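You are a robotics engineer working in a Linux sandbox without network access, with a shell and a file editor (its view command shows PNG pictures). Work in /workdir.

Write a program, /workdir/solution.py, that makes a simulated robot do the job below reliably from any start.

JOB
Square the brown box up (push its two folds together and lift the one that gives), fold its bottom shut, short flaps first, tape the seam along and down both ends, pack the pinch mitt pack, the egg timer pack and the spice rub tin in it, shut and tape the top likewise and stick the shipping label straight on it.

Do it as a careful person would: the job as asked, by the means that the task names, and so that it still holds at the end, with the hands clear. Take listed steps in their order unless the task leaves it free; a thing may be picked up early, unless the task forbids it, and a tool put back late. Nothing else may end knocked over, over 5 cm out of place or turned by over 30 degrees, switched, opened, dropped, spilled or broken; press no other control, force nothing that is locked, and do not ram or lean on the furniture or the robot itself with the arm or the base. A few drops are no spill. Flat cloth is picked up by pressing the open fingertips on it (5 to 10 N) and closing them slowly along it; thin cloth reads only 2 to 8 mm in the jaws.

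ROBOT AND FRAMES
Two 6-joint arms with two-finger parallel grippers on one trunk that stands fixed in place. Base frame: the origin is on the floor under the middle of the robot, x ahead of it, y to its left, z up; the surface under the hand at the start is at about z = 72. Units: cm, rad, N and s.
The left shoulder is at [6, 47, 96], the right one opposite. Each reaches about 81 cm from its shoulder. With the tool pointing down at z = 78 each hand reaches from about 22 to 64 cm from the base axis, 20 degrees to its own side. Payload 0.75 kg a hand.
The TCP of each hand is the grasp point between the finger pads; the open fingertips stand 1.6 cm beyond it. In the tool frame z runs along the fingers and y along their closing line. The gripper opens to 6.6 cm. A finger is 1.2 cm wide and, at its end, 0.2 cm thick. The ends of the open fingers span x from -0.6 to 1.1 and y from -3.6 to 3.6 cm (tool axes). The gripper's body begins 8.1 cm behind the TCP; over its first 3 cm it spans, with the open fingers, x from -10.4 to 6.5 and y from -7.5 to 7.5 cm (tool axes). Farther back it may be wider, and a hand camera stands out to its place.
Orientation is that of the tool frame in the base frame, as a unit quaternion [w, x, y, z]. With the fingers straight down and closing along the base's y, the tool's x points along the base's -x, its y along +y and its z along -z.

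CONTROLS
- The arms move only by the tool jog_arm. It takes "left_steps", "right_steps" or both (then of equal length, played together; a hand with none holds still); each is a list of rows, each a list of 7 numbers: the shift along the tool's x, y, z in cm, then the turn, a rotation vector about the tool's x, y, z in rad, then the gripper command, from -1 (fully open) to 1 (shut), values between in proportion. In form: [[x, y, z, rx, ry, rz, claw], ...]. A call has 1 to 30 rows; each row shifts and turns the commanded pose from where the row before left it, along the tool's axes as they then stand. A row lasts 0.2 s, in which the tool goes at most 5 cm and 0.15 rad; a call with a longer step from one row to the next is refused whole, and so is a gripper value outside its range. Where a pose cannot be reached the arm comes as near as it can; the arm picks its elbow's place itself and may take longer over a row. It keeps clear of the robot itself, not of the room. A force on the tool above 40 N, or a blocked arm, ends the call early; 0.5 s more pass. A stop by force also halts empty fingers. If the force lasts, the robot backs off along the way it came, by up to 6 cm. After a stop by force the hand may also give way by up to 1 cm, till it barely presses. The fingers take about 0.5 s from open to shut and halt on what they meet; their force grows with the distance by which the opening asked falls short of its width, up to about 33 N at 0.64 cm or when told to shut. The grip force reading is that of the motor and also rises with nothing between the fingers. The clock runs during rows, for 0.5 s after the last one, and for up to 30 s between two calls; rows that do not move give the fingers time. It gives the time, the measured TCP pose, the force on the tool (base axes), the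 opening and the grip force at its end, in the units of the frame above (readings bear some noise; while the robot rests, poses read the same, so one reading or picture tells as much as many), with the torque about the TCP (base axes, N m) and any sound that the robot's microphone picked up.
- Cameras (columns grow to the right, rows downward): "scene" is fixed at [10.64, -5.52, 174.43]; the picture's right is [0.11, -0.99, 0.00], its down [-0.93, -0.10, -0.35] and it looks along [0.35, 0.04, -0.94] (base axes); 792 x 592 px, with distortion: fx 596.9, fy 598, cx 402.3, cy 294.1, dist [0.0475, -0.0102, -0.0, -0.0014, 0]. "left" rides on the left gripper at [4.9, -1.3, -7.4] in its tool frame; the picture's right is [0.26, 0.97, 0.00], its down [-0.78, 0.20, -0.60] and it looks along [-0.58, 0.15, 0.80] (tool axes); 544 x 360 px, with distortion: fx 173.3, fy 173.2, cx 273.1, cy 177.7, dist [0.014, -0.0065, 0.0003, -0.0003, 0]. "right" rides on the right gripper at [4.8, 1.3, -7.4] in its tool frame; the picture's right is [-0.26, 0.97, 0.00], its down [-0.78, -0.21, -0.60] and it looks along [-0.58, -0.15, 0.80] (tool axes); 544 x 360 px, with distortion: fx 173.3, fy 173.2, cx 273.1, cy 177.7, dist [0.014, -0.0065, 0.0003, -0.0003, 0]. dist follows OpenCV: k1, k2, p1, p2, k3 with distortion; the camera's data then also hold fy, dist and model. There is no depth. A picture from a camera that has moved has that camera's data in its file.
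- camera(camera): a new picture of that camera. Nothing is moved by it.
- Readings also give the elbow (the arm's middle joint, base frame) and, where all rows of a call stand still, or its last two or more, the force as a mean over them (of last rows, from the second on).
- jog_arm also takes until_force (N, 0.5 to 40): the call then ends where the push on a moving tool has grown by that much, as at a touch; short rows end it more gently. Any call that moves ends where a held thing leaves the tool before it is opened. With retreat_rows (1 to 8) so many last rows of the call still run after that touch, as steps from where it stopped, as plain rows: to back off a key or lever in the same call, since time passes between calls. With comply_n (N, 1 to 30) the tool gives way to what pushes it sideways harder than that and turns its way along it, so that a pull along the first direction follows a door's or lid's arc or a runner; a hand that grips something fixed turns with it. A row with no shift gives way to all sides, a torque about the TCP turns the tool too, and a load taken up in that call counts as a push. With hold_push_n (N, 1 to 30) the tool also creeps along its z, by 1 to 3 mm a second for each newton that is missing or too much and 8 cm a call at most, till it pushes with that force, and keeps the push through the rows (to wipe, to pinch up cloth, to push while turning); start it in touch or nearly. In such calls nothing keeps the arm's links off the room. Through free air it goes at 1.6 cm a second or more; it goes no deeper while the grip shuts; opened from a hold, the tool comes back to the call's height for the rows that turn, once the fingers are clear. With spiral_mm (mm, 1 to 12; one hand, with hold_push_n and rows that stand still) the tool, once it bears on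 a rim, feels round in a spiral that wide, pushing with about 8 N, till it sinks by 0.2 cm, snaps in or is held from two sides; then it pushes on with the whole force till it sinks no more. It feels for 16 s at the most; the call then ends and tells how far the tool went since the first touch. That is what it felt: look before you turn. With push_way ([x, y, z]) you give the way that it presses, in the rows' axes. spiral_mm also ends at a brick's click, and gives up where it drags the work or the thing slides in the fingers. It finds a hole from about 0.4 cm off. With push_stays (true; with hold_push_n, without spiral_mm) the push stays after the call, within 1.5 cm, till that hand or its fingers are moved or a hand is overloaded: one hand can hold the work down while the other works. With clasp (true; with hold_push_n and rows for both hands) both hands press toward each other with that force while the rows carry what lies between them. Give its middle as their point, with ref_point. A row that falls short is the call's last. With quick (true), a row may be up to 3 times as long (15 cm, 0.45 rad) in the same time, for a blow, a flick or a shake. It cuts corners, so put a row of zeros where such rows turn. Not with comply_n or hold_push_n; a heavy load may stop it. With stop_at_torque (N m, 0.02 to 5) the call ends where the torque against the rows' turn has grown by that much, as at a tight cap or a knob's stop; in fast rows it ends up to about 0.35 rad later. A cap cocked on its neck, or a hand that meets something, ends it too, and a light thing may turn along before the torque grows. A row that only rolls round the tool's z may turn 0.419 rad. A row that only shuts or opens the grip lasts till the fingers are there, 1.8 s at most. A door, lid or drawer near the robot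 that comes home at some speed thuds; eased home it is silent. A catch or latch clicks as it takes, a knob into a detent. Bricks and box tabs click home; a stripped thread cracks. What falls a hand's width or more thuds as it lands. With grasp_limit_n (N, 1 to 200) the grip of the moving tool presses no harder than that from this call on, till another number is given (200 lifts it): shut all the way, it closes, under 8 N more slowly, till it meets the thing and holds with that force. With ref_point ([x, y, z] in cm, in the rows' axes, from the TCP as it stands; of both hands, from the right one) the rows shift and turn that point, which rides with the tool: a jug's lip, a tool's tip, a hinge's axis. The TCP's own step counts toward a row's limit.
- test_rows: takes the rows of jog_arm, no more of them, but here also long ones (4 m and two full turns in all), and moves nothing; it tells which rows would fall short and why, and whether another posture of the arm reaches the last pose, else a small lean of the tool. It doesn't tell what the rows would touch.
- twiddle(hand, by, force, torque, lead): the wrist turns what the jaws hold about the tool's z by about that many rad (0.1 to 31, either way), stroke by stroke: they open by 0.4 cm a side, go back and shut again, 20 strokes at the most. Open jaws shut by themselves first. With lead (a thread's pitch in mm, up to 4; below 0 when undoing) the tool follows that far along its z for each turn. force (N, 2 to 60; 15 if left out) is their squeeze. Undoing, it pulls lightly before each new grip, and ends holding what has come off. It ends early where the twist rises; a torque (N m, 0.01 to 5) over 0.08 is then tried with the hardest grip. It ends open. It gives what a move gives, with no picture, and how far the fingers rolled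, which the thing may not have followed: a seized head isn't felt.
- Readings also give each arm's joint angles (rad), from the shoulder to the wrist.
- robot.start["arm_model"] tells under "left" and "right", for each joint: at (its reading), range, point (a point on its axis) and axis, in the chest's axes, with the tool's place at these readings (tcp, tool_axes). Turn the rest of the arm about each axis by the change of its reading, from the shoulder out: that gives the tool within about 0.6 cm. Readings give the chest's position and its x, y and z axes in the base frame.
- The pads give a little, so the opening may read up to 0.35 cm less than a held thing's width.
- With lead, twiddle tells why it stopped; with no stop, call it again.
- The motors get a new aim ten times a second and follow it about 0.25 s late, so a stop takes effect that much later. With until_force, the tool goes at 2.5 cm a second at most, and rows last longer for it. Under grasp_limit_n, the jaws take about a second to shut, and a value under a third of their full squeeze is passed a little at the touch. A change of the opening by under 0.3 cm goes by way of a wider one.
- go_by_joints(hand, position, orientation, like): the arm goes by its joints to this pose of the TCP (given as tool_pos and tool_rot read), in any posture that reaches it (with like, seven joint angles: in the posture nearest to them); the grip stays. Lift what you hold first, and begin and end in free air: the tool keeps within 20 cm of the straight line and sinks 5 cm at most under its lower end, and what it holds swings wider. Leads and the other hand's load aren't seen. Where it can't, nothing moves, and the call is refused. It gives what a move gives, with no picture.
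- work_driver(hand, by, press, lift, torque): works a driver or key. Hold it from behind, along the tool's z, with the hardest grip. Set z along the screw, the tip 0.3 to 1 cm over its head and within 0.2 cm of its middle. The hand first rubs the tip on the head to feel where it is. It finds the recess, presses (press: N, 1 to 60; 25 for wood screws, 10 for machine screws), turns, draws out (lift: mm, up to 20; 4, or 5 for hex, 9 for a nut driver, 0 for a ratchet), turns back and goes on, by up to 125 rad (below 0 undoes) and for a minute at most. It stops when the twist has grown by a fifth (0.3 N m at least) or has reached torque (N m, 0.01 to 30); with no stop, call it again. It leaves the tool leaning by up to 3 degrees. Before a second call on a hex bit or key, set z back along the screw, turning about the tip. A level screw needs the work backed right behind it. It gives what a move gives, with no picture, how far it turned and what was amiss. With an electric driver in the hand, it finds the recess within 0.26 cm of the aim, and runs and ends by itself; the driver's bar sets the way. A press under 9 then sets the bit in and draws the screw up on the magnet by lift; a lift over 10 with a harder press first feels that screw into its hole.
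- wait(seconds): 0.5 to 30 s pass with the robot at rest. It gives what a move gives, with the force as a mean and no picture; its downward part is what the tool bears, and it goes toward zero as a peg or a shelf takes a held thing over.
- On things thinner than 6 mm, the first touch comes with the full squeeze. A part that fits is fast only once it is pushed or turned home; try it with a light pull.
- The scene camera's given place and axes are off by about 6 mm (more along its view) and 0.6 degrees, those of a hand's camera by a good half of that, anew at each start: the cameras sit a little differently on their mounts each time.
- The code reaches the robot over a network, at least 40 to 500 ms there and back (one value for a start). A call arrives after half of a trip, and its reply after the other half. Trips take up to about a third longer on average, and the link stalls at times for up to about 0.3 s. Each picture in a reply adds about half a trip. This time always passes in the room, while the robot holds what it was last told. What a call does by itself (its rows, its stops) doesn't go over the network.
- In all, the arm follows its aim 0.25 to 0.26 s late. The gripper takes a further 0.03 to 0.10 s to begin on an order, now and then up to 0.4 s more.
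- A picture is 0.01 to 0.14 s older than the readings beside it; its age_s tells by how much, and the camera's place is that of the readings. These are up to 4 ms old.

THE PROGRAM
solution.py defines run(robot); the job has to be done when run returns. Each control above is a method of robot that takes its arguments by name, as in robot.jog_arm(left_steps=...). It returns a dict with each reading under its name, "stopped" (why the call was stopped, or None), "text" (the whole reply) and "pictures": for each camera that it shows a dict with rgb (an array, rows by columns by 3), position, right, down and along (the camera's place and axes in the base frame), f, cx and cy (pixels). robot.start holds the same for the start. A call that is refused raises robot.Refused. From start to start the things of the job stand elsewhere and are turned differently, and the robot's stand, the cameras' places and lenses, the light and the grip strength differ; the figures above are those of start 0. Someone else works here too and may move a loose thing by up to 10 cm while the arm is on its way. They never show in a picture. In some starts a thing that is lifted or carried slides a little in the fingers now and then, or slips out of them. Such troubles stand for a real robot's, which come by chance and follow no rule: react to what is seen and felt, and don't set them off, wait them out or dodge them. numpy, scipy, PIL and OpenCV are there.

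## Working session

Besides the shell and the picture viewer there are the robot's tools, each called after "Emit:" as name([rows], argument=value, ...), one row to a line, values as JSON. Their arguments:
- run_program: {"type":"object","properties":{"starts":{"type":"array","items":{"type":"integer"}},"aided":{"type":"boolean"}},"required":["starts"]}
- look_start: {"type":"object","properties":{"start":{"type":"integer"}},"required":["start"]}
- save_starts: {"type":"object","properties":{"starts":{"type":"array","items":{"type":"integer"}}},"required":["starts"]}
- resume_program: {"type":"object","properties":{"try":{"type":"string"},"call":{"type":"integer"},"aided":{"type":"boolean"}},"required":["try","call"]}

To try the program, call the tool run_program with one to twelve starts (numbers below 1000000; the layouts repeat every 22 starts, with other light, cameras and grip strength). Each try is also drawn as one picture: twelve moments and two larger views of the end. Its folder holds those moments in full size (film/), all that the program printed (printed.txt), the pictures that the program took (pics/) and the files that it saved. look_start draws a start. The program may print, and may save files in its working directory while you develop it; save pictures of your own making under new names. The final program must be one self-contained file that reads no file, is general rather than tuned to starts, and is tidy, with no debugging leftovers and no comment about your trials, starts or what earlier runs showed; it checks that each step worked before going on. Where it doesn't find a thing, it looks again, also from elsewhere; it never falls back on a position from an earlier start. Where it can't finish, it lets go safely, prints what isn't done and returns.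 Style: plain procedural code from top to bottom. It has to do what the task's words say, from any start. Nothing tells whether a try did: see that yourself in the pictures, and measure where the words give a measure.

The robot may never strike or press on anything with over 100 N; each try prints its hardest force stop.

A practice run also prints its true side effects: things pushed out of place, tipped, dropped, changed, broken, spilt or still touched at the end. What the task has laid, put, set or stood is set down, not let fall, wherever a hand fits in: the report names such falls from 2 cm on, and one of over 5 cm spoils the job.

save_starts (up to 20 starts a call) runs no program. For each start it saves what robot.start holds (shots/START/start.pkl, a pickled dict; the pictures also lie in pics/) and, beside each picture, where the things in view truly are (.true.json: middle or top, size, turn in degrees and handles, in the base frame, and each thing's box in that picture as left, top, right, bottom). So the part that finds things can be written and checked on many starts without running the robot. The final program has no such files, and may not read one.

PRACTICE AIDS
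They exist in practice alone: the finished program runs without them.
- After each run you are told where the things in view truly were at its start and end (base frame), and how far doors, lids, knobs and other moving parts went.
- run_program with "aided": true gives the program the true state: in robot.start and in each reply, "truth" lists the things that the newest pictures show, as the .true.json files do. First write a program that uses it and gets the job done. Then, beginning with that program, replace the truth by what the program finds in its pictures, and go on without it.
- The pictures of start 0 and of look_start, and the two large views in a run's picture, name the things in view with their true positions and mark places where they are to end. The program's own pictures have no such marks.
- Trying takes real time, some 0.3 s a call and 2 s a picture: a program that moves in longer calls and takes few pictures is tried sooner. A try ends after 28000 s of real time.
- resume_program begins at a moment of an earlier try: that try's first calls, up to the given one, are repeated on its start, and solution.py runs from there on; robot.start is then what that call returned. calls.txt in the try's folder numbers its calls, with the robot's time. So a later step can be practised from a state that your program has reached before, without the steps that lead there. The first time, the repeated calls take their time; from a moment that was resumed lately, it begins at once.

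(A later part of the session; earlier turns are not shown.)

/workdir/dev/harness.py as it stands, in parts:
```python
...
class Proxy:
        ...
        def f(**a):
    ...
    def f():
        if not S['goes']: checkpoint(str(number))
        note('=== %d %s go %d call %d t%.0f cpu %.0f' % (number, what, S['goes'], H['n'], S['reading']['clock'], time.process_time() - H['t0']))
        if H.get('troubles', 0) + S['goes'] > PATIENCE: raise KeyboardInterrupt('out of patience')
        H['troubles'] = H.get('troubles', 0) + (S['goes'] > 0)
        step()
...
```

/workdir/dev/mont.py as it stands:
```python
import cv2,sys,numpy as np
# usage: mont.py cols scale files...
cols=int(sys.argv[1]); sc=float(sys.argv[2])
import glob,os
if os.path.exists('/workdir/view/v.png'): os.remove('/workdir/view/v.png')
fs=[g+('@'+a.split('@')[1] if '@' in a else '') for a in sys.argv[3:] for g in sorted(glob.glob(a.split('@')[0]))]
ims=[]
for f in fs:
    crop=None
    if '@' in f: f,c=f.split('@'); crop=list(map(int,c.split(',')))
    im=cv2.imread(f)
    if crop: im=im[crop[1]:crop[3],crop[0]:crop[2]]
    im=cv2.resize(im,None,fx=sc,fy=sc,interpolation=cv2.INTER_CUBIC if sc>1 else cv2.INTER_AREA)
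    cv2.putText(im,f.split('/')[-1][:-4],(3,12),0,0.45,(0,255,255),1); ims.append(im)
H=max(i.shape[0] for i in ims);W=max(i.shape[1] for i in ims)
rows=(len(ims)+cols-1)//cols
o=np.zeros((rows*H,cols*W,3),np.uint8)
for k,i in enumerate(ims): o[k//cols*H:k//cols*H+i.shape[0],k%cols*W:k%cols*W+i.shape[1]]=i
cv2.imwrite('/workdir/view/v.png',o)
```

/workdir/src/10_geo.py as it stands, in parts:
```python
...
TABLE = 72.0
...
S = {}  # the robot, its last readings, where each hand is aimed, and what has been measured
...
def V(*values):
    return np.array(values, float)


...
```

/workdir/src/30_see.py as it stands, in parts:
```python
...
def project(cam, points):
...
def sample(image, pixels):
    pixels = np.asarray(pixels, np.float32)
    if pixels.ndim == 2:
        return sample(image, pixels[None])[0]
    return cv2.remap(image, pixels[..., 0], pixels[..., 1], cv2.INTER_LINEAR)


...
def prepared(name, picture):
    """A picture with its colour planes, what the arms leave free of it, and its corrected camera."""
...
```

```bash
cd /workdir && dev/L 086 70 0 2 200 | tail -50; cat src/50_square.py
```

```text
 saw [34] leaflet [65.5 -18.8 -80 ] ERR [-9.5 -2.6 -1 ] [0 0.25] 
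 saw [36] gun [44.86 -45.86 0.26] ERR [0.36 -0.66 -0.74] [0.99 1 ] 
 saw [39] spice rub tin [36.26 31.58 1.06] ERR [0.46 -0.62 -19.94] [0.74 0.84] 
 saw [39] spice rub tin [36.27 31.61 0.76] ERR [0.47 -0.59 -20.24] [0.74 0.1 ] 
 saw [39] egg timer pack [40.18 22.5 14.28] ERR [0.98 -1.1 -6.72] [0.47 0.21] 
 saw [39] egg timer pack [39.61 20.75 -63.74] ERR [0.41 -2.85 5.26] [0.31 0.18] 
 saw [41] egg timer pack [39.97 23.12 20.09] ERR [0.77 -0.48 -0.91] [0.46 0.16] 
 saw [41] egg timer pack [39.54 20.83 -66.96] ERR [0.34 -2.77 2.04] [0.34 0.17] 
 saw [42] egg timer pack [39.66 22.93 21.1 ] ERR [0.46 -0.67 0.1 ] [0.68 0.42] 
 saw [42] egg timer pack [39.63 22.97 22.16] ERR [0.43 -0.63 1.16] [0.71 0.27] 
 saw [44] egg timer pack [41.45 23.48 19.88] ERR [2.25 -0.12 -1.12] [0.6 0.25] 
 saw [44] egg timer pack [41.28 23.41 20 ] ERR [2.08 -0.19 -1 ] [0.59 0.29] 
 saw [44] pinch mitt pack [66.23 18.88 -72.44] ERR [23.83 3.68 -0.44] [0.56 0.33] 
 saw [44] pinch mitt pack [66.84 16.43 -75.74] ERR [24.44 1.23 -3.74] [0.52 0.26] 
 saw [47] tray [47.46 22 -75.82] ERR [8.26 -1.6 -6.82] [0.3 -0.01] 
 saw [49] tray [42.97 21.57 2.13] ERR [3.77 -2.03 -18.87] [0.03 0.12] 
 saw [50] tray [39.31 23.65 20.81] ERR [0.11 0.05 -0.19] [0.9 0.19] 
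 saw [52] tray [39.07 22.75 20.52] ERR [-0.13 -0.85 -0.48] [0.97 0.2 ] 
 saw [54] label [65.51 19.38 15.25] ERR [-0.09 -0.72 -0.75] [0.99 0.41] 
=== 2 square the box up go 0 call 55 t105 cpu 13
 saw [61] flat [37.27 -9.58 -95.89] ERR False [516 0.91] 
 berth [38 -10 -1.57] -90.0 0.9822156999338514 0.5112711654557748
 choose left (np.float64(1.0), (0, 12, 0, 0))
 choose right (np.float64(1.0), (0, 45, 0, 0))
 unmoved flat box 0.57 0.57 [0 0 0]
dragged [74] l tip [37.46 0.35 72.79] lag [1.03 0.86 0.41] [0 -0 1] F [-7 16 8] gap 0.0
dragged [74] r tip [38.8 -29.36 73.86] lag [0.68 0.11 0.53] [1 -1 0] F [-6 -1 11] gap 0.0
 saw [83] flat [37.67 -9.71 -91.64] ERR False [491 0.88] 
 anchor (np.float64(-2.6010665178498167), (44, 0, 270, 0), np.float64(96.87864843666408))
 choose right (np.float64(0.99), (13, -1, 0))
 unmoved flat box 0.51 0.51 [0 0 0]
 call 90 ['stopped in row 3 (left hand): the force on the tool passed its limit at 40 N (the readings are from after the stop); the commanded pose is now the measured one']
TROUBLE 90 Trouble a move was stopped: stopped in row 3 (left hand): the force on the tool passed its limit at 40 N (the readings are from after the stop); the commanded pose is now the measured one [
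=== 2 square the box up go 1 call 96 t194 cpu 18
 saw [102] box [37.6 -9.68 -91.55] [88 -0 -0 1 -1] ERR [0.35 7.47 -0.36] [0.16 0.1 0.12 0.14 0.4 0.69] lw:2
 saw [109] flat [37.67 -9.7 -91.64] ERR False [521 0.93] 
 anchor (np.float64(-2.606809328889219), (44, 0, 90, 0), np.float64(96.87864843666408))
 choose right (np.float64(0.99), (13, -1, 0))
 unmoved flat box 0.43 0.26 [-8.4 -4.8 0.42]
 call 117 ['stopped in row 3 (left hand): the force on the tool passed its limit at 40 N (the readings are from after the stop); the commanded pose is now the measured one']
TROUBLE 117 Trouble a move was stopped: stopped in row 3 (left hand): the force on the tool passed its limit at 40 N (the readings are from after the stop); the commanded pose is now the measured one 
=== 2 square the box up go 2 call 124 t271 cpu 24
 saw [130] box [37.6 -9.75 -91.56] [88 0 -0 1 -1] ERR [0.35 7.4 -0.37] [0.14 0.15 0.11 0.13 0.39 0.66] lw:2
 saw [137] flat [37.68 -9.7 -91.64] ERR False [525 0.93] 
 anchor (np.float64(-2.60679762291179), (44, 0, 90, 0), np.float64(96.87864843666408))
 choose right (np.float64(0.99), (13, -1, 0))
 unmoved flat box 0.43 0.43 [0 0 0]
 call 146 ['stopped in row 2 (left hand): the force on the tool passed its limit at 41 N (the readings are from after the stop); the commanded pose is now the measured one']
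TROUBLE 146 Trouble a move was stopped: stopped in row 2 (left hand): the force on the tool passed its limit at 41 N (the readings are from after the stop); the commanded pose is now the measured one 
END call 153 t349 cpu 29


# ---------------------------------------------------------------- squaring the box up
# The flat box's place is the middle of its lower long wall, and the heading from its left fold to its right one.

TIP_CORNERS = V(*[(x, y, 1.6) for x in (-0.35, 0.85) for y in (-0.2, 0.2)])


def from_shoulder(hand, point, lean, swing, roll):
    """Tool axes that lean from the hand's shoulder toward a point, or by a swing to one side of it."""
    toward = rz(np.radians(swing)) @ unit((point - shoulder(hand)) * V(1, 1, 0))
    return frame(leaning(toward, lean), np.cross(UP, toward)) @ rz(np.radians(roll))


def drag_flat(place, goal):
    """Presses on the flat box with both hands and drags it to another place."""
    def way(hand, style):
        side, spots = style[0], []
        for k in range(7):
            middle, along, across = box_axes(place + (goal - place) * k / 6)
            spots.append(middle + along * (4.5 + 14.5 * SIDE[hand]) + across * side + UP * (1.35 + 0.2 * SIDE[hand]))
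        R = from_shoulder(hand, spots[3], *style[1:])
        return [at_tip(spot, R) for spot in [spots[0] + UP * 5] + spots + [spots[-1] + UP * 5]]

    ways = {}
    for hand in HANDS:
        styles = [(side, lean, swing, roll) for swing in (0, -25, 25) for side in (0, 4, -4, 9, -9)
                  for lean in (25, 35, 45, 12, 55) for roll in (0, 60, -60)]
        style, q = choose(hand, lambda style: way(hand, style), styles, ['table', 'box'], 0)
        ways[hand] = way(hand, style)
        travel(hand, q, 0)
    check_unmoved('flat box', flat_shape, CARD, place)
    move(**both(lambda hand: shifted(ways[hand][1], UP * 0.8)), step=1.5)
    settle(*HANDS)
    pull = {hand: unit(way[-2][0] - way[1][0]) for hand, way in ways.items()}

    def pressed(hand, tool, drag):
        return pressing(hand, tool, tool[0] + tool[1][:, 2] * 1.6, pull[hand] * drag - UP * 6)

    move(**both(lambda hand: pressed(hand, ways[hand][1], 0)), step=0.5)
    move(**both(lambda hand: [pressed(hand, tool, 3) for tool in ways[hand][1:-1]]), step=0.8, rest=2)
    show('dragged')
    move(**both(lambda hand: [ways[hand][-2], ways[hand][-1]]), step=1)


def ridge(angle):
    """Where the right fold is, along the box and above the table, when the end walls stand at this angle."""
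    return 12 + 16 * cosd(angle), 0.4 + 16 * sind(angle)


def hook(place, style, x, z):
    """The right hand, 5 cm open, with its outer fingertip at a point and the other one above the box."""
    lean, side, offset = style
    middle, along, across = box_axes(place)
    return at_tip(middle + along * x + across * offset + UP * z, frame(leaning(-along, lean), along * side), 2.5 * side)


def anchor(place, style, x, z):
    """The shut left hand with its foremost corner so far along the box and its lowest one so high."""
    lean, azimuth, roll, offset = style
    middle, along, across = box_axes(place)
    toward = rz(place[2] + np.radians(azimuth))[:, 0]
    R = frame(leaning(toward, lean), np.cross(UP, toward)) @ rz(np.radians(roll))
    corners = TIP_CORNERS @ R.T
    foremost = corners[(corners @ along).argmax()]
    return middle + along * x + across * offset + UP * z - V(*foremost[:2], corners[:, 2].min()), R


def anchor_style(place):
    """The best way to set the left hand against its fold, and how steeply the wall may rise beside it."""
    middle, along, _ = box_axes(place)
    blocks, best, body = room(['table', 'box']), (-np.inf, None, 0), hand_points('left', 0)
    for style in itertools.product((22, 30, 38, 44), (0, 20, -20, 40, -40), range(0, 360, 30), (0, 3, -3)):
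        p, R = anchor(place, style, -12.9, 0)
        corners, points = (np.split(np.vstack([TIP_CORNERS, body[body[:, 2] < 0]]) @ R.T + p - middle, [4]))
        inward, up = points @ along + 12.9, points[:, 2]
        steepest = np.degrees(np.arctan2(up, inward))[np.hypot(inward, up) < 17.5].min()
        merit = min(steepest - 95, 0) - 0.04 * abs(style[1]) - 0.6 * abs(style[3])
        if corners[(corners @ along).argmax(), 2] < 0.5 and up.min() > 1 and merit > best[0]:
            score = ease('left', from_above((p, R), 6) + [(p - along * 2 + UP * 8, R)], blocks, 0)[0]
            if score > 0.15:
                best = max(best, (merit - 15 * max(0, 0.7 - score), style, steepest), key=lambda entry: entry[0])
    note('   anchor', best)
    if best[1] is None:
        raise Trouble('the left hand cannot get at the fold of the box')
    return best[1:]


def flat_points(place, angles=(2,)):
    """Points round the box as it lies on its side with its end walls at these angles."""
    points = []
    for angle in angles:
        x, z = ridge(angle)
        corners = V((-12.3, 0.4), (12, 0.4), (x, z), (x - 24, z), (-12.3, 0.4))
        points += [(u, v, w) for a, b in zip(corners, corners[1:]) for u, w in np.linspace(a, b, 10, endpoint=False)
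                   for v in np.linspace(-13.2, 13.2, 7)]
    return V(*points) @ rz(place[2]).T + V(place[0], place[1], TABLE)


def flat_berth(place, gain):
    """The nearest place where the flat box has room to open and both hands have room at its folds, if it gains so much."""
    around, things = room(['table', 'box']), [one for name in SIZES for one in S['room'][name]]
    least = min(0.5, clearance(flat_points(place), around))

    def merit(goal):
        middle, along, across = box_axes(goal)
        left = middle - along * 12 + UP * 0.5
        margins = [(66 - np.linalg.norm((left - shoulder('left'))[:2])) / 4, (22 - abs(np.degrees(goal[2]) + 87)) / 10,
                   clearance(left[None], S['room']['tray']) / 3, clearance(left[None], things) / 8,
                   (clearance((middle + along * 28 - across * 2 + UP)[None], S['room']['gun']) - 2) / 3]
        if min(margins) > 0:
            margins.append(clearance(flat_points(goal, (2, 60, 100, 135)), around) / 1.5)
        return min(1, *margins) - 0.008 * np.linalg.norm((goal - place) * V(1, 1, 20))

    goals = [V(x, y, np.radians(heading)) for x in range(34, 45, 2) for y in range(-26, -3) for heading in (-96, -90, -84, -78)]
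    for goal in sorted(goals, key=merit, reverse=True):
        if merit(goal) < merit(place) + gain:
            return place
        passes = min(clearance(flat_points(place + (goal - place) * k / 5), around) for k in range(1, 5))
        if passes > least - 0.4 and np.linalg.norm((goal - place) * V(1, 1, 20)) > 1.8:
            note('   berth', goal, np.degrees(goal[2]), merit(goal), merit(place))
            return goal
    return place


def square_up(place, angle, push):
    """Pushes the two folds together, lifts the right one, and bends the walls past upright so that they stay up.

    The end walls stand at an angle to begin with; push is the force that opens a flat box.
    """
    along = box_axes(place)[1]
    stance, steepest = anchor_style(place)

    def lifting_way(style):
        return from_above(hook(place, style, 28.8, 0), 7) + [hook(place, style, *ridge(a)) for a in range(10, 136, 25)]

    styles = [(lean, side, offset) for offset in (0, -3, 3) for lean in (13, 9) for side in (-1, 1)]
    style, q = choose('right', lifting_way, styles, ['table', 'box'], 5)
    edge, height = ridge(angle) if angle else (28, 0)

    def folds(out, left, right):
        return dict(left=anchor(place, stance, -12 - out, left), right=hook(place, style, edge + out, height + right))

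    travel('right', joints_for('right', folds(0.9, 0, 7)['right'], q), 5)
    travel('left', ease('left', from_above(folds(0.9, 0, 0)['left'], 6), room(['table', 'box']), 0)[1], 0)
    if not angle:
        check_unmoved('flat box', flat_shape, CARD, place)
    move(**folds(0.9, 1.5, 1.8), step=1.5)
    settle(*HANDS)
    depth = V(-0.3, -0.15)
    for _ in range(2):
        move(**folds(0.9, *depth), step=0.4, rest=2)
        floor = V(*[pose(hand)[0][2] - tool[0][2] for hand, tool in folds(0.9, 0, 0).items()])
        depth = np.minimum(depth, floor - 0.4)
        note('   floor', floor, force('right').round())
    if max(floor) > 0.9 and not angle:
        raise Trouble('a hand has come down on the box')
    low = 0 if angle else floor[1]
    under = -0.4 if angle else 0.9
    move(**folds(0.9, floor[0] + 0.12, low + under), step=0.4, rest=2)
    settle(*HANDS, within=0.1)
    move(**folds(-0.2, floor[0] + 0.12, low + under), step=0.3)
    if angle < 60:
        move(right=[hook(place, style, edge - 2, height + low + under)] + [hook(place, style, 25.2, 5)] * (not angle), step=0.4)
        inward = (aim('right')[1].T @ -along).tolist()
        move(right=aim('right'), rest=10, hold_push_n=9 if angle else push, push_way=inward)
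        move(right=shifted(aim('right'), UP * (14 - max(height, 5))), step=0.35, rest=2, hold_push_n=9 if angle else push, push_way=inward)
        th('rise')
        move(right=aim('right'), rest=15, hold_push_n=7, push_way=inward)
        take_stock('right', -along * 8)
        span = np.linalg.norm(tip('right', 2.5 * style[1]) - tip('left'))
        note('   span', span)
        if not 29 < span < 38:
            relax('right')
            move(right=[hook(place, style, 12 + 15 * cosd(a), 16 * sind(a)) for a in (35, 20, 8) if a > angle] or aim('right'), step=0.6)
            raise Trouble('the box did not open')
    shift = (pose('left')[0] - folds(0, 0, 0)['left'][0]) @ along

    def bend(angles, newtons):
        """Follows the right fold while pressing on it, which keeps the box from sliding."""
        nonlocal low
        for x, z in map(ridge, angles):
            for _ in range(3):
                tool = hook(place, style, x + shift, z + low)
                if not move(right=pressing('right', tool, tool[0], -UP * newtons), step=0.5, until_force=30):
                    break
                low += 0.3
            note('     bend', round(low, 2), pose('right')[0] - tool[0], force('right').round())
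            bear_up('right', gain=0.6, reach=2.6)

    upright = steepest - 5
    bend(np.linspace(max(angle, 68), upright, 4), 3)
    bend([upright], 8)
    th('upright')
    move(left=[shifted(aim('left'), along * x + UP * z) for x, z in ((-1, 1), (-3, 8))], step=2)
    note_box(box_numbers(place), 'on its side')
    park('left')
    bend(np.arange(upright + 5, 108, 5), 9)
    bend((112, 118, 124, 129), 6)
    th('over')
    S['robot'].wait(seconds=10)
    relax('right')
    move(right=[hook(place, style, ridge(a)[0] + shift, ridge(a)[1] + up) for a, up in ((120, 0.3), (105, 0.8), (90, 2), (84, 7))], step=1)
    take_stock('right')


def open_box():
    """Squares the box up, from flat or from where an earlier go has left it."""
    place = S['box'][:3]
    if S['stance'] == 'on its side':
        find_box(*[(box_numbers(place, skew=skew), 'on its side') for skew in (0, 20, 40, 55, 70, 85)])
        place = S['box'][:3]
    angle = 90 - np.degrees(S['box'][3]) if S['stance'] == 'on its side' else 0
    if angle < 14:
        angle = 0
        for drags_left in (4, 3, 2, 1, 0):
            middle = standing(place)[1] + 8 * rz(place[2])[:, 0]
            seen = find_flat([watch(hand, middle, 25, -105 * SIDE[hand]) for hand in HANDS] + [look('scene')], place, 12, 24)
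            place = look_for('flat box', 'right', find_flat, place, 14, 45, distance=30) if seen is None else seen
            note_flat(place)
            goal = flat_berth(place, 0.55 if S['goes'] else 0.75 - 0.15 * drags_left)
            if goal is place or not drags_left:
                break
            goal = place + (goal - place) / np.ceil(np.linalg.norm(goal - place) / 8)
            drag_flat(place, goal)
            note_flat(goal)
            place = goal
    if angle < 82:
        S['stance'] = 'on its side'
        square_up(place, angle, 15 + 3 * S['goes'])
        find_box(*[(box_numbers(place, skew=skew), 'on its side') for skew in (0, 20, 40, 55, 70, 85)])
    if abs(S['box'][3]) > np.radians(12):
        raise Trouble('the box does not stay square')
```

```bash
cd /workdir && cat src/35_things.py && python3 dev/mont.py 2 1.1 runs/086_start70/0039_left.png runs/086_start70/0041_left.png runs/086_start70/0044_left.png runs/086_start70/0042_scene.png
```

```text
# ---------------------------------------------------------------- finding things
# A place is x, y and a heading; that of a thing to pack also has the height of its foot.

SIZES = {'spice rub tin': V(5.6, 5.6, 4.0), 'egg timer pack': V(7.5, 5.0, 3.6), 'pinch mitt pack': V(10.5, 5.2, 4.0)}
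TONES = {'spice rub tin': GREEN, 'egg timer pack': BLUE, 'pinch mitt pack': RED}
SOLIDS = {name: prism(circle((0, 0), 2.7), 0, 2.7) if 'tin' in name else cuboid(size, 0.4) for name, size in SIZES.items()}
TIN_TOP, TIN_LID = edge_points(ring_edges(circle((0, 0), 2.55)), 0.3), prism(circle((0, 0), 2.65), 2.75, 4)
TRAY, LABEL_HEIGHT = V(17, 29, 0.8), 7.55
TRAY_SOLID, FEEDER_SOLID = cuboid(TRAY, 1), prism(rectangle(-2.3, 8.4, -5.9, 5.9), 0, 7.4)
LABEL_EDGES = edge_points(ring_edges(rectangle(-5.7, 5.7, -3.8, 3.8)), 0.4)
# The leaflet's board leans back; its drawings are (across, up, half width, half height).
LEAFLET_LEAN = 62
DRAWINGS = edge_points([edge for x, y, a, b in ((-15, 22.3, 2.8, 2), (-5, 23, 3, 3), (5, 23, 2.7, 3), (15, 23.3, 3.2, 2.8),
                                                (-15, 14, 3.6, 3), (-5, 14.3, 4.4, 2.7), (5, 13.3, 3.8, 2.4),
                                                (-10, 5.2, 4.7, 2.9), (10, 4.8, 5, 3.5))
                        for edge in ring_edges(rectangle(x - a, x + a, y - b, y + b))], 4)
# The gun's axes: u from the handle to the head, v to the left and w up, as it lies on the table.
ROLLER, ROLL, GUN_HEIGHT = V(14.15, -5.05, 0), V(3.6, 0.8, 0), 2.9
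HANDLE, HUB = prism(rectangle(-15.3, -2.3, -2.8, -0.6), -1.3, 1.35, 0.4), prism(circle(ROLL, 3.8), 2.5, 2.55)
TAPE_ROLL = prism(circle(ROLL, 5.5), -2.3, 2.5)
TAPE_END = prism(np.vstack([circle(ROLLER, 1.25)[[14, 16, 18, 21, 0, 3]], [(7.3, 4.8, 0)]]), -2.3, 2.5, 0.4)


def standing(place, height=0.0):
    """The axes and the foot of something at a place, so high above the table."""
    return rz(place[2]), V(place[0], place[1], TABLE + height)


def thing_shape(name, creases=True, lid=True):
    def shape(place):
        R, at = standing(place, place[3] - TABLE)
        tin = 'tin' in name
        return joined(outline([(SOLIDS[name], R, at)], [(TIN_LID, R, at)] * tin),
                      *[rim(SOLIDS[name], R, at)] * creases, *[drawn(TIN_TOP, R, at + UP * 4)] * (tin and lid))
    return shape


def tray_shape(place):
    return outline([(TRAY_SOLID, *standing(place))])


def label_shape(place):
    return drawn(LABEL_EDGES, *standing(place, LABEL_HEIGHT))


def feeder_shape(place):
    """The dark feeder round the label at this place."""
    R, at = standing(place)
    backed = LABEL_EDGES[:, LABEL_EDGES[0, :, 0] > -2] * V(1, 1, -1)[:, None, None]
    return joined(outline([(FEEDER_SOLID, R, at)]), drawn(backed, R, at + UP * LABEL_HEIGHT))


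def leaflet_axes(place):
    return rz(place[2]) @ turn((1, 0, 0), LEAFLET_LEAN)


def leaflet_shape(place):
    return drawn(DRAWINGS, leaflet_axes(place), standing(place)[1])


def gun_shape(place):
    stand = standing(place, GUN_HEIGHT)
    return outline([(HANDLE, *stand), (HUB, *stand)], [(TAPE_ROLL, *stand)])


def turns(most, step):
    """Turns in radians of up to so many degrees either way."""
    return np.radians(np.arange(-most, most + 0.1, step))


def refined(cams, shape, tone, start, spread=(1, 1, 0.1), around=0.0):
    """Fits a shape from a start and from places around it. Returns the best numbers and how well they match, 0 to 1."""
    starts = [start] + [start + np.eye(len(start))[i] * by for i in (0, 1) for by in (-around, around) if around]
    fits = [fit_edges(cams, shape, one, spread, lambda cam: 0.3 + 0.7 * tone(cam), (6, 4, 3, 2, 2)) for one in starts]
    numbers, _, hits, share, _ = max(fits, key=lambda fit: fit[2])
    return numbers, share * min(1, hits / 40)


def find_thing(cams, near, span, name):
    """Finds a thing to pack by the colour of all of it, or of its sides alone in case glare whitens its top."""
    best, tone, is_round = (0.45, None), TONES[name], 'tin' in name
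    for shape in (thing_shape(name, creases=False), thing_shape(name, lid=False)):
        place = search(cams, shape, tone, near, span, turns(0 if is_round else 80, 20), 1.4)
        place = search(cams, shape, tone, place, 2, turns(0 if is_round else 15, 5), 0.5)
        place, match = refined(cams, thing_shape(name), tone, place, (1, 1, 0.1, 0.1), 0.8)
        told(name, place, match, contrast(cams, shape(place), tone))
        if match > best[0] and match * contrast(cams, shape(place), tone) > 0.13:
            best = match, place
        if best[0] > 0.85:
            break
    return best[1]


def find_tray(cams, near, span):
    place, match = refined(cams, tray_shape, dim, search(cams, tray_shape, dim, near, span, turns(87, 6), enough=0.12))
    told('tray', place, match, contrast(cams, tray_shape(place), dim, 1))
    return place if match > 0.45 and contrast(cams, tray_shape(place), dim, 1) > 0.08 else None


def find_label(cams, near, span):
    place = search(cams, feeder_shape, dim, near, span, turns(54, 9), 1.2)
    place, match = refined(cams, label_shape, bright, search(cams, label_shape, bright, place, 1.5, turns(9, 3), 0.4), around=0.6)
    told('label', place, match, contrast(cams, label_shape(place), bright))
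    return place if match > 0.55 and contrast(cams, label_shape(place), bright) > 0.15 else None


def find_gun(cams, near, span):
    place, match = refined(cams, gun_shape, RED, search(cams, gun_shape, RED, near, span, turns(60, 6)))
    told('gun', place, match, contrast(cams, gun_shape(place), RED))
    return place if match > 0.45 and contrast(cams, gun_shape(place), RED) > 0.45 else None


def find_leaflet(cams, near, span):
    place = search(cams, leaflet_shape, dim, near, span, turns(28, 4), 1.5)
    place = search(cams, leaflet_shape, dim, place, 2, turns(4, 1), 0.8)
    told('leaflet', place, 0, contrast(cams, leaflet_shape(place), dim))
    return place if contrast(cams, leaflet_shape(place), dim) > 0.09 else None


def look_for(what, hand, find, near, span, *more, distance=22):
    """Finds a thing with a hand's camera; if it is not where expected, with the scene camera's help or from elsewhere."""
    for shift, swing, rise in ((0, 0, 65), (0, 50, 50), (0, -50, 65), (12, 0, 50), (-12, 0, 65)):
        target = V(near[0], near[1] + shift, TABLE + 3)
        cam = watch(hand, target, distance + abs(shift) / 2, bearing(hand, target) + swing, (rise, 115 - rise, 80, 35))
        place = find([cam], near, np.add(span, abs(shift)), *more)
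        if place is not None:
            return place
        hint = find([look('scene')], near, np.add(span, 15), *more)
        near, distance = near if hint is None else hint, distance + 2
    raise Trouble('the %s is not to be seen' % what)


def hover_over(what, hand, approach, find, place, *more):
    """Brings a hand close to a thing, and follows the thing if its camera then shows it elsewhere. Returns its place.

    approach(place) gives the joint angles and the opening to go to.
    """
    for _ in range(4):
        travel(hand, *approach(place))
        settle(hand)
        seen = find([look(hand)], place, 12, *more)
        if seen is not None and np.hypot(*(seen - place)[:2]) < 1.5 and abs(seen[2] - place[2]) < 0.15:
            return seen
        place = look_for(what, hand, find, place if seen is None else seen, 12, *more)
    raise Trouble('the %s is not where the hand expects it' % what)


def check_unmoved(what, shape, tone, place, cameras=(*HANDS, 'scene'), least=0.3):
    """With a hand about to touch a thing, makes sure that it shows where it was seen, and no better elsewhere."""
    cams = [look(name) for name in cameras]
    now = search(cams, shape, tone, place, 11, turns(24, 6), 1.2)
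    before, after = (contrast(cams, shape(one), tone, 1) for one in (place, now))
    note('     unmoved', what, round(before, 2), round(after, 2), (now - place)[:3])
    if before < least or np.linalg.norm((now - place)[:3] * V(1, 1, 12)) > 1.6 and after > before + 0.2:
        raise Trouble('the %s has been moved' % what)


def note_thing(name, place):
    S[name] = place
    S['room'][name] = [block((place[0], place[1], place[3] + SIZES[name][2] / 2), SIZES[name], rz(place[2]))]


def note_gun(place):
    S['gun'] = place
    G, middle = standing(place, GUN_HEIGHT)
    S['room']['gun'] = [block(middle + G @ ROLL, (11, 4.6, 5.8), G @ rz(angle)) for angle in np.radians((0, 45, 90, 135))]
    S['room']['gun'] += [block(middle + G @ V(-8.5, -1.7, -0.7), (13.6, 2.4, 4.4), G), block(middle + G @ V(11, -3, 0), (9, 6.6, 5.8), G)]


def note_label(place):
    S['label'] = place
    R, at = standing(place, 3.75)
    S['room']['feeder'] = [block(at + R[:, 0] * 3, (10.8, 11.8, 7.5), R)]
    S['room']['label'] = [block(at + UP * 3.8, (11.4, 7.6, 0.2), R)]
```

View /workdir/view/v.png

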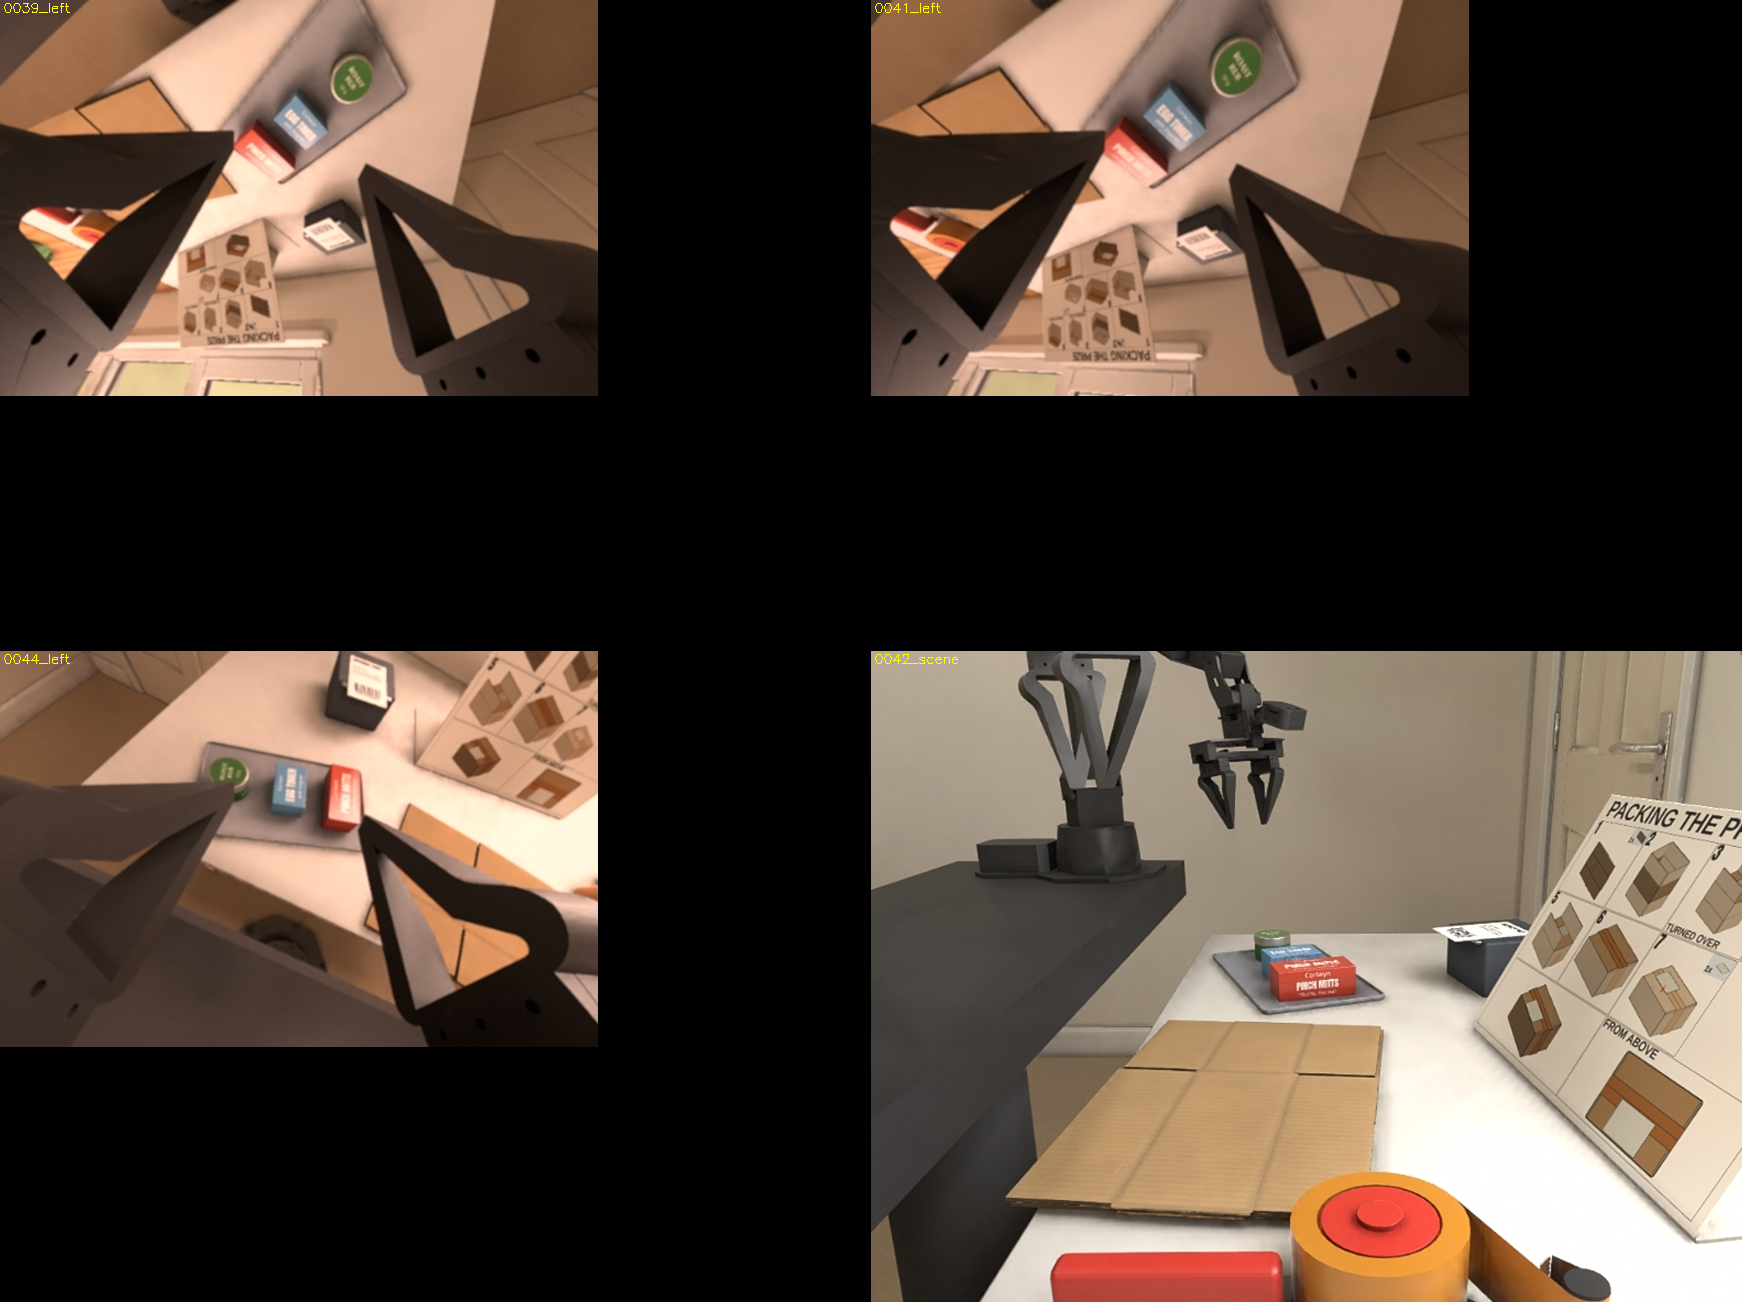

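```bash
cd /workdir && cat dev/load.py; cat src/40_flat.py; cat > dev/t75.py <<'E'
exec(open('/workdir/dev/load.py').read())
import glob,re
G=V(*[(x,y,TABLE) for x in range(25,60,2) for y in range(-50,40,2)])
def white(cam):
    px=project(cam,G); c=sample(cam['soft'],px); ok=(sample(cam['free'],px)>0.5)&((G-cam['position'])@cam['along']>3)
    c=c[ok]
    if len(c)<50: return None
    clip=(c.max(1)>248)
    top=c[:,2]>np.percentile(c[:,2],60)
    use=top&~clip
    if use.sum()<10: return None
    m=np.median(np.log(c[use]/c[use][:,1:2]),0); return m[0],m[2],np.median(c[use][:,1]),(top&clip).sum()/top.sum()
def load(f):
    pic,T,rd,err,St=pickle.load(open(f,'rb')); pic['rgb']=cv2.imread(f[:-3]+'png')[:,:,::-1].copy()
    S.update(St); S['reading']=rd; S['error']=err
    return prepared(f[:-4].split('_')[-1],pic),T
if __name__=='__main__':
  for d in sorted(glob.glob('runs/08[56]_start*')):
    out=d[5:]+' '
    for name in ('left','right','scene'):
        fs=sorted(glob.glob(d+'/0*_%s.pkl'%name)); fs=fs[:6]+fs[6::6]
        w=np.array([x for x in (white(load(f)[0]) for f in fs) if x is not None])
        out+=' | %s r %.2f±%.2f b %.2f±%.2f v%3.0f c%.1f'%(name[0],np.median(w[:,0]),w[:,0].std(),np.median(w[:,1]),w[:,1].std(),np.median(w[:,2]),w[:,3].mean()) if len(w) else ' | none'
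    print(out,flush=True)
E
python3 dev/t75.py
```

```text
import glob,pickle,json,sys,time
for f in sorted(glob.glob('/workdir/src/*.py')): exec(compile(open(f).read(),f,'exec'))
np.set_printoptions(precision=2, suppress=True, linewidth=170)
def TT(st):
    T={}
    for s in (st,(st+22)%44):
        if s>39: continue
        for c in ('left','right','scene'):
            for t in json.load(open(f'/workdir/shots/{s}/pics/000_{c}.true.json'))['things']: T.setdefault(t['name'],t)
    return T
class FakeRobot: pass
def fake(st):
    r=FakeRobot(); r.start=pickle.load(open(f'/workdir/shots/{st}/start.pkl','rb')); S.clear(); begin(r); return r
def shot(path):
    pic,T,rd,err,se=pickle.load(open(path,'rb'))
    if isinstance(se,dict): S.update(se); pic['rgb']=cv2.imread(path[:-3]+'png')[:,:,::-1].copy()
    S.update(reading=rd,error=err)
    if 'scene' not in err: err['scene']=se if se is not None else np.zeros(6)
    return prepared(path.split('_')[-1][:-4],pic),T
def rectify(cam,origin,a,b,ar,br,k=30):
    u,v=np.meshgrid(np.arange(ar[0],ar[1],1/k),np.arange(br[1],br[0],-1/k))
    im=cv2.remap(cam['rgb'],*[np.ascontiguousarray(x) for x in np.moveaxis(project(cam,origin+u[...,None]*a+v[...,None]*b).astype(np.float32),-1,0)],cv2.INTER_CUBIC)[:,:,::-1].copy()
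    for x in range(int(np.ceil(ar[0])),int(ar[1])+1):
        for y in range(int(np.ceil(br[0])),int(br[1])+1):
            cv2.circle(im,(int((x-ar[0])*k),int((br[1]-y)*k)),2 if x%5==0 and y%5==0 else 1,(255,255,0) if x%5==0 or y%5==0 else (0,200,0),-1)
        if x%5==0: cv2.putText(im,str(x),(int((x-ar[0])*k),12),0,0.45,(255,0,0))
    for y in range(int(np.ceil(br[0])),int(br[1])+1):
        if y%5==0: cv2.putText(im,str(y),(0,int((br[1]-y)*k)),0,0.45,(255,0,0))
    return im
def note(*a): pass
def told(*a): pass
def true_flat(T):
    if 'brown box' in T: b=T['brown box']; return V(*b['centre'][:2],np.radians(b['yaw']))
    scene=prepared('scene',S['robot'].start['pictures']['scene'])
    return fit_edges([scene], flat_shape, search_flat(scene), (3, 3, 0.1), card_mask, (12, 8, 5, 3, 2))[0]
def true_room(T):
    for n in SIZES:
        t=T[n]; note_thing(n,V(*t['centre'][:2],np.radians(t['yaw']),72.4))
    if 'prize tray' in T:
        t=T['prize tray']; S['room']['tray']=[block(t['centre'],t['size'],rz(np.radians(t['yaw'])))]
    t=T['shipping label']; h=np.radians(t['yaw']+90); S['room']['feeder']=[block(V(*t['centre'])+rz(h)[:,0]*2.6-UP*3.8,(11.8,12,7.5),rz(h))]
    if 'red tape gun' in T: t = T['red tape gun']; note_gun(V(*t['centre'][:2], np.radians(t['yaw'])))
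    t=T.get('box leaflet')
    if t: S['room']['leaflet']=[block(t['centre'],t['size'],rz(np.radians(t['yaw'])))]
    else: del S['room']['leaflet']
def RUN(st): return sorted(glob.glob(f'/workdir/runs/*_start{st}/truth.pk'))[-1][:-9]
def TR(st): return pickle.load(open(RUN(st)+'/truth.pk','rb'))
HAVE=sorted({int(f.split('start')[1].split('/')[0]) for f in glob.glob('/workdir/runs/*/truth.pk')})
def overlay(cam,shape,tone,size=260,pad=1.25):
    P,Tg,O,seen=shape; use=seen(cam)&((P-cam['position'])@cam['along']>2); px=project(cam,P)
    tgt,nrm,good,free=find_edges(cam,P,Tg,O,2,tone(cam).astype(np.float32),cam['free'])
    hit=good&(np.abs(((px-tgt)*nrm).sum(1))<1)
    q=np.clip(px[use],0,cam['rgb'].shape[1::-1]) if use.any() else V((0,0),(100,100)); c=(q.max(0)+q.min(0))/2; k=size/max((q.max(0)-q.min(0)).max()*pad,30)
    im=cam['rgb'][:,:,::-1].copy(); im[cam['free']<0.5]//=2
    im=cv2.warpAffine(im,V((k,0,size/2-k*c[0]),(0,k,size/2-k*c[1])),(size,size),flags=cv2.INTER_CUBIC)
    for p,h,f in zip(px[use],hit[use],free[use]): cv2.circle(im,((p-c)*k+size/2).astype(int).tolist(),1,(0,255,0) if h else (255,0,255) if f else (255,128,0),-1)
    return im
def sheet(ims,cols):
    ims=ims+[0*ims[0]]*(-len(ims)%cols)
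    cv2.imwrite('/workdir/view/v.png',np.vstack([np.hstack(ims[i:i+cols]) for i in range(0,len(ims),cols)]))
# ---------------------------------------------------------------- the flat box, and measuring the arms against it

def flat_edges():
    """The edges of the flat box's upper layer: x from the lower long wall's middle toward the right fold."""
    edges = []
    for s in (1, -1):
        for a, b, outward in (((-11.6, 12.8), (3.6, 12.8), (0, 1)), ((4.4, 13.15), (27.6, 13.15), (0, 1)),
                              ((-11.7, 5.5), (-11.7, 12.6), (-1, 0)), ((27.7, 5.5), (27.7, 13), (1, 0)),
                              ((3.72, 5.5), (3.72, 12.6), (1, 0)), ((4.28, 5.5), (4.28, 12.6), (-1, 0))):
            ends = [(x, y * s, np.interp(x, (-12, 4), (0.78, 1.3))) for x, y in (a, b)]
            edges.append((*ends, (outward[0], outward[1] * s, 0)))
    return edge_points(edges)


FLAT = flat_edges()


def flat_shape(place):
    return drawn(FLAT, rz(place[2]), V(place[0], place[1], TABLE))


def find_flat(cams, near, span, most):
    place = search(cams, flat_shape, LIT_CARD, near, span, turns(most, 3), 1.3)
    place, _, hits, share, _ = fit_edges(cams, flat_shape, place, (3, 3, 0.1), CARD, (12, 8, 5, 3, 2))
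    told('flat', place, hits, share)
    return place if hits > 70 and share > 0.6 else None


def note_flat(place):
    S['box'], S['stance'] = place, 'flat'
    R, at = standing(place, 0.7)
    S['room']['box'] = [block(at + R[:, 0] * 8, (40.4, 26.4, 1.4), R)]


def camera_against_flat(cam, place):
    """How a camera's given pose has to be shifted and turned to see the flat box at this place."""
    hand, best = cam['name'] != 'scene', None
    for reaches in ((8, 5, 3, 2, 2), (18, 12, 8, 5, 3, 2, 2), (32, 24, 16, 10, 6, 3, 2, 2)):
        _, errors, hits, share, information = fit_edges([cam], lambda _: flat_shape(place), [], [], CARD,
                                                        reaches, (1.5, 0.06) if hand else (1.5, 0.015))
        if best is None or hits > best[0]:
            best = hits, share, nudged(cam, errors[0]), information
        if share > 0.85:
            break
    hits, share, real, information = best
    if hits < 70 or share < 0.6:
        return None
    given = cam['given']
    R = sum(np.outer(real[k], given[k]) for k in ('right', 'down', 'along'))
    shift = real['position'] - given['pivot'] - R @ (given['position'] - given['pivot'])
    floor = np.diag(np.repeat((0.15, 0.004) if hand else (0.03, 0.0005), 3) ** 2)
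    weight = np.linalg.cholesky(np.linalg.inv(np.linalg.inv(information) + floor)).T
    return dict(name=cam['name'], joints=given.get('joints'), pivot=given['pivot'], place=place,
                shift=shift, turn=R, weight=weight)


ERROR_SPREAD = np.r_[np.radians([0.8, 0.8, 1.2, 2.5, 0.8, 1.8]), [0.6] * 3, [0.018] * 3, [0.2] * 3, [0.005] * 3]


def calibrate(views, place):
    """Finds the box's place and the errors of both arms and the scene camera that agree with all views."""
    spread = np.r_[[20, 20, 1], ERROR_SPREAD, ERROR_SPREAD, [0.5] * 3, [0.008] * 3]
    start = np.r_[place, np.zeros(42)]

    def misses(x):
        out = [(x - start) / spread]
        for view in views:
            R = rz(x[2] - view['place'][2])
            pivot = R @ (view['pivot'] + view['shift'] - V(*view['place'][:2], 0)) + V(x[0], x[1], 0)
            if view['name'] == 'scene':
                model = x[39:]
            else:
                model = hand_error(view['name'], view['joints'], x[3:21] if view['name'] == 'left' else x[21:39])
            miss = view['weight'] @ np.r_[pivot - view['pivot'] - model[:3], rotvec(R @ view['turn']) - model[3:]]
            out.append(miss / (1 + miss @ miss / 40) ** 0.25)
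        return np.concatenate(out)

    guess = np.r_[place, S['error']['left'], S['error']['right'], S['error']['scene']]
    x = least_squares(misses, guess, x_scale=spread, max_nfev=12).x
    S['error'] = {'left': x[3:21], 'right': x[21:39], 'scene': x[39:]}
    return x[:3]


085_start45  | l r 0.02±0.06 b -0.04±0.09 v193 c0.0 | r r 0.05±0.06 b -0.06±0.10 v154 c0.0 | s r 0.03±0.00 b -0.04±0.00 v210 c0.1
085_start48  | l r 0.03±0.07 b -0.04±0.10 v206 c0.4 | r r 0.04±0.08 b -0.04±0.11 v186 c0.0 | s r 0.02±0.00 b -0.05±0.00 v188 c0.0
085_start49  | l r -0.02±0.09 b -0.05±0.14 v204 c0.2 | r r 0.08±0.08 b -0.11±0.14 v174 c0.1 | s r 0.00±0.00 b -0.06±0.00 v221 c0.2
085_start52  | l r -0.00±0.06 b -0.00±0.09 v193 c0.1 | r r -0.00±0.07 b 0.00±0.11 v163 c0.0 | s r 0.00±0.00 b -0.01±0.00 v162 c0.0
085_start53  | l r 0.01±0.06 b -0.04±0.10 v205 c0.2 | r r -0.02±0.10 b -0.06±0.15 v197 c0.1 | s r -0.04±0.00 b 0.01±0.00 v186 c0.2
085_start55  | l r -0.00±0.06 b -0.01±0.10 v207 c0.2 | r r -0.01±0.08 b 0.00±0.11 v198 c0.2 | s r 0.01±0.00 b -0.02±0.00 v200 c0.1
085_start59  | l r 0.01±0.08 b -0.01±0.13 v203 c0.0 | r r 0.02±0.07 b -0.04±0.02 v200 c0.1 | s r 0.00±0.00 b -0.01±0.00 v208 c0.2
085_start61  | l r 0.01±0.10 b -0.04±0.16 v206 c0.1 | r r 0.06±0.00 b -0.09±0.00 v195 c0.2 | s r 0.01±0.00 b -0.05±0.00 v183 c0.0
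085_start63  | l r 0.02±0.07 b -0.06±0.11 v191 c0.1 | r r 0.07±0.07 b -0.07±0.12 v183 c0.0 | s r 0.09±0.00 b -0.09±0.00 v173 c0.0
085_start64  | l r -0.04±0.11 b -0.02±0.13 v199 c0.2 | r r -0.02±0.11 b 0.01±0.12 v192 c0.2 | s r 0.01±0.00 b -0.02±0.01 v182 c0.1
085_start65  | l r 0.04±0.07 b -0.09±0.12 v194 c0.2 | r r 0.11±0.07 b -0.13±0.11 v194 c0.3 | s r 0.04±0.00 b -0.07±0.00 v201 c0.3
086_start66  | l r -0.01±0.08 b -0.03±0.09 v191 c0.0 | r r 0.04±0.05 b -0.05±0.07 v178 c0.1 | s r 0.00±0.00 b -0.03±0.00 v221 c0.5
086_start68  | l r 0.03±0.09 b -0.06±0.13 v181 c0.0 | r r -0.01±0.11 b -0.06±0.09 v189 c0.2 | s r 0.02±0.00 b -0.08±0.00 v208 c0.1
086_start69  | l r -0.02±0.06 b 0.00±0.09 v208 c0.2 | r r -0.00±0.04 b -0.01±0.07 v170 c0.0 | s r 0.01±0.00 b -0.02±0.00 v169 c0.0
086_start70  | l r 0.23±0.08 b -0.15±0.11 v178 c0.6 | r r 0.01±0.00 b -0.03±0.00 v189 c0.1 | s r 0.05±0.00 b -0.07±0.00 v203 c0.3
086_start71  | l r -0.01±0.06 b -0.04±0.10 v203 c0.1 | r r 0.02±0.06 b -0.06±0.08 v197 c0.1 | s r -0.02±0.00 b -0.01±0.00 v199 c0.1
086_start72  | l r 0.03±0.09 b -0.06±0.11 v206 c0.1 | r r -0.00±0.12 b -0.05±0.08 v196 c0.1 | s r 0.02±0.00 b -0.06±0.00 v194 c0.0
086_start73  | l r 0.04±0.06 b -0.03±0.10 v211 c0.3 | r r 0.01±0.05 b -0.02±0.07 v191 c0.0 | s r 0.01±0.00 b -0.01±0.00 v214 c0.0
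086_start76  | l r 0.00±0.08 b -0.00±0.12 v208 c0.3 | r r 0.03±0.05 b -0.02±0.07 v189 c0.1 | s r 0.04±0.00 b -0.04±0.00 v182 c0.1
086_start78  | l r 0.06±0.07 b -0.08±0.11 v198 c0.1 | r r 0.03±0.12 b -0.07±0.09 v181 c0.2 | s r 0.07±0.00 b -0.09±0.00 v196 c0.0
086_start79  | l r 0.00±0.05 b -0.05±0.09 v199 c0.0 | r r 0.01±0.09 b -0.05±0.14 v154 c0.0 | s r 0.02±0.00 b -0.05±0.01 v192 c0.3
086_start83  | l r 0.00±0.07 b -0.03±0.10 v202 c0.1 | r r 0.02±0.05 b -0.04±0.07 v184 c0.0 | s r 0.02±0.00 b -0.06±0.00 v185 c0.0
086_start86  | l r -0.02±0.08 b -0.02±0.11 v180 c0.0 | r r -0.01±0.07 b -0.02±0.11 v162 c0.0 | s r 0.04±0.00 b -0.05±0.00 v186 c0.0
```

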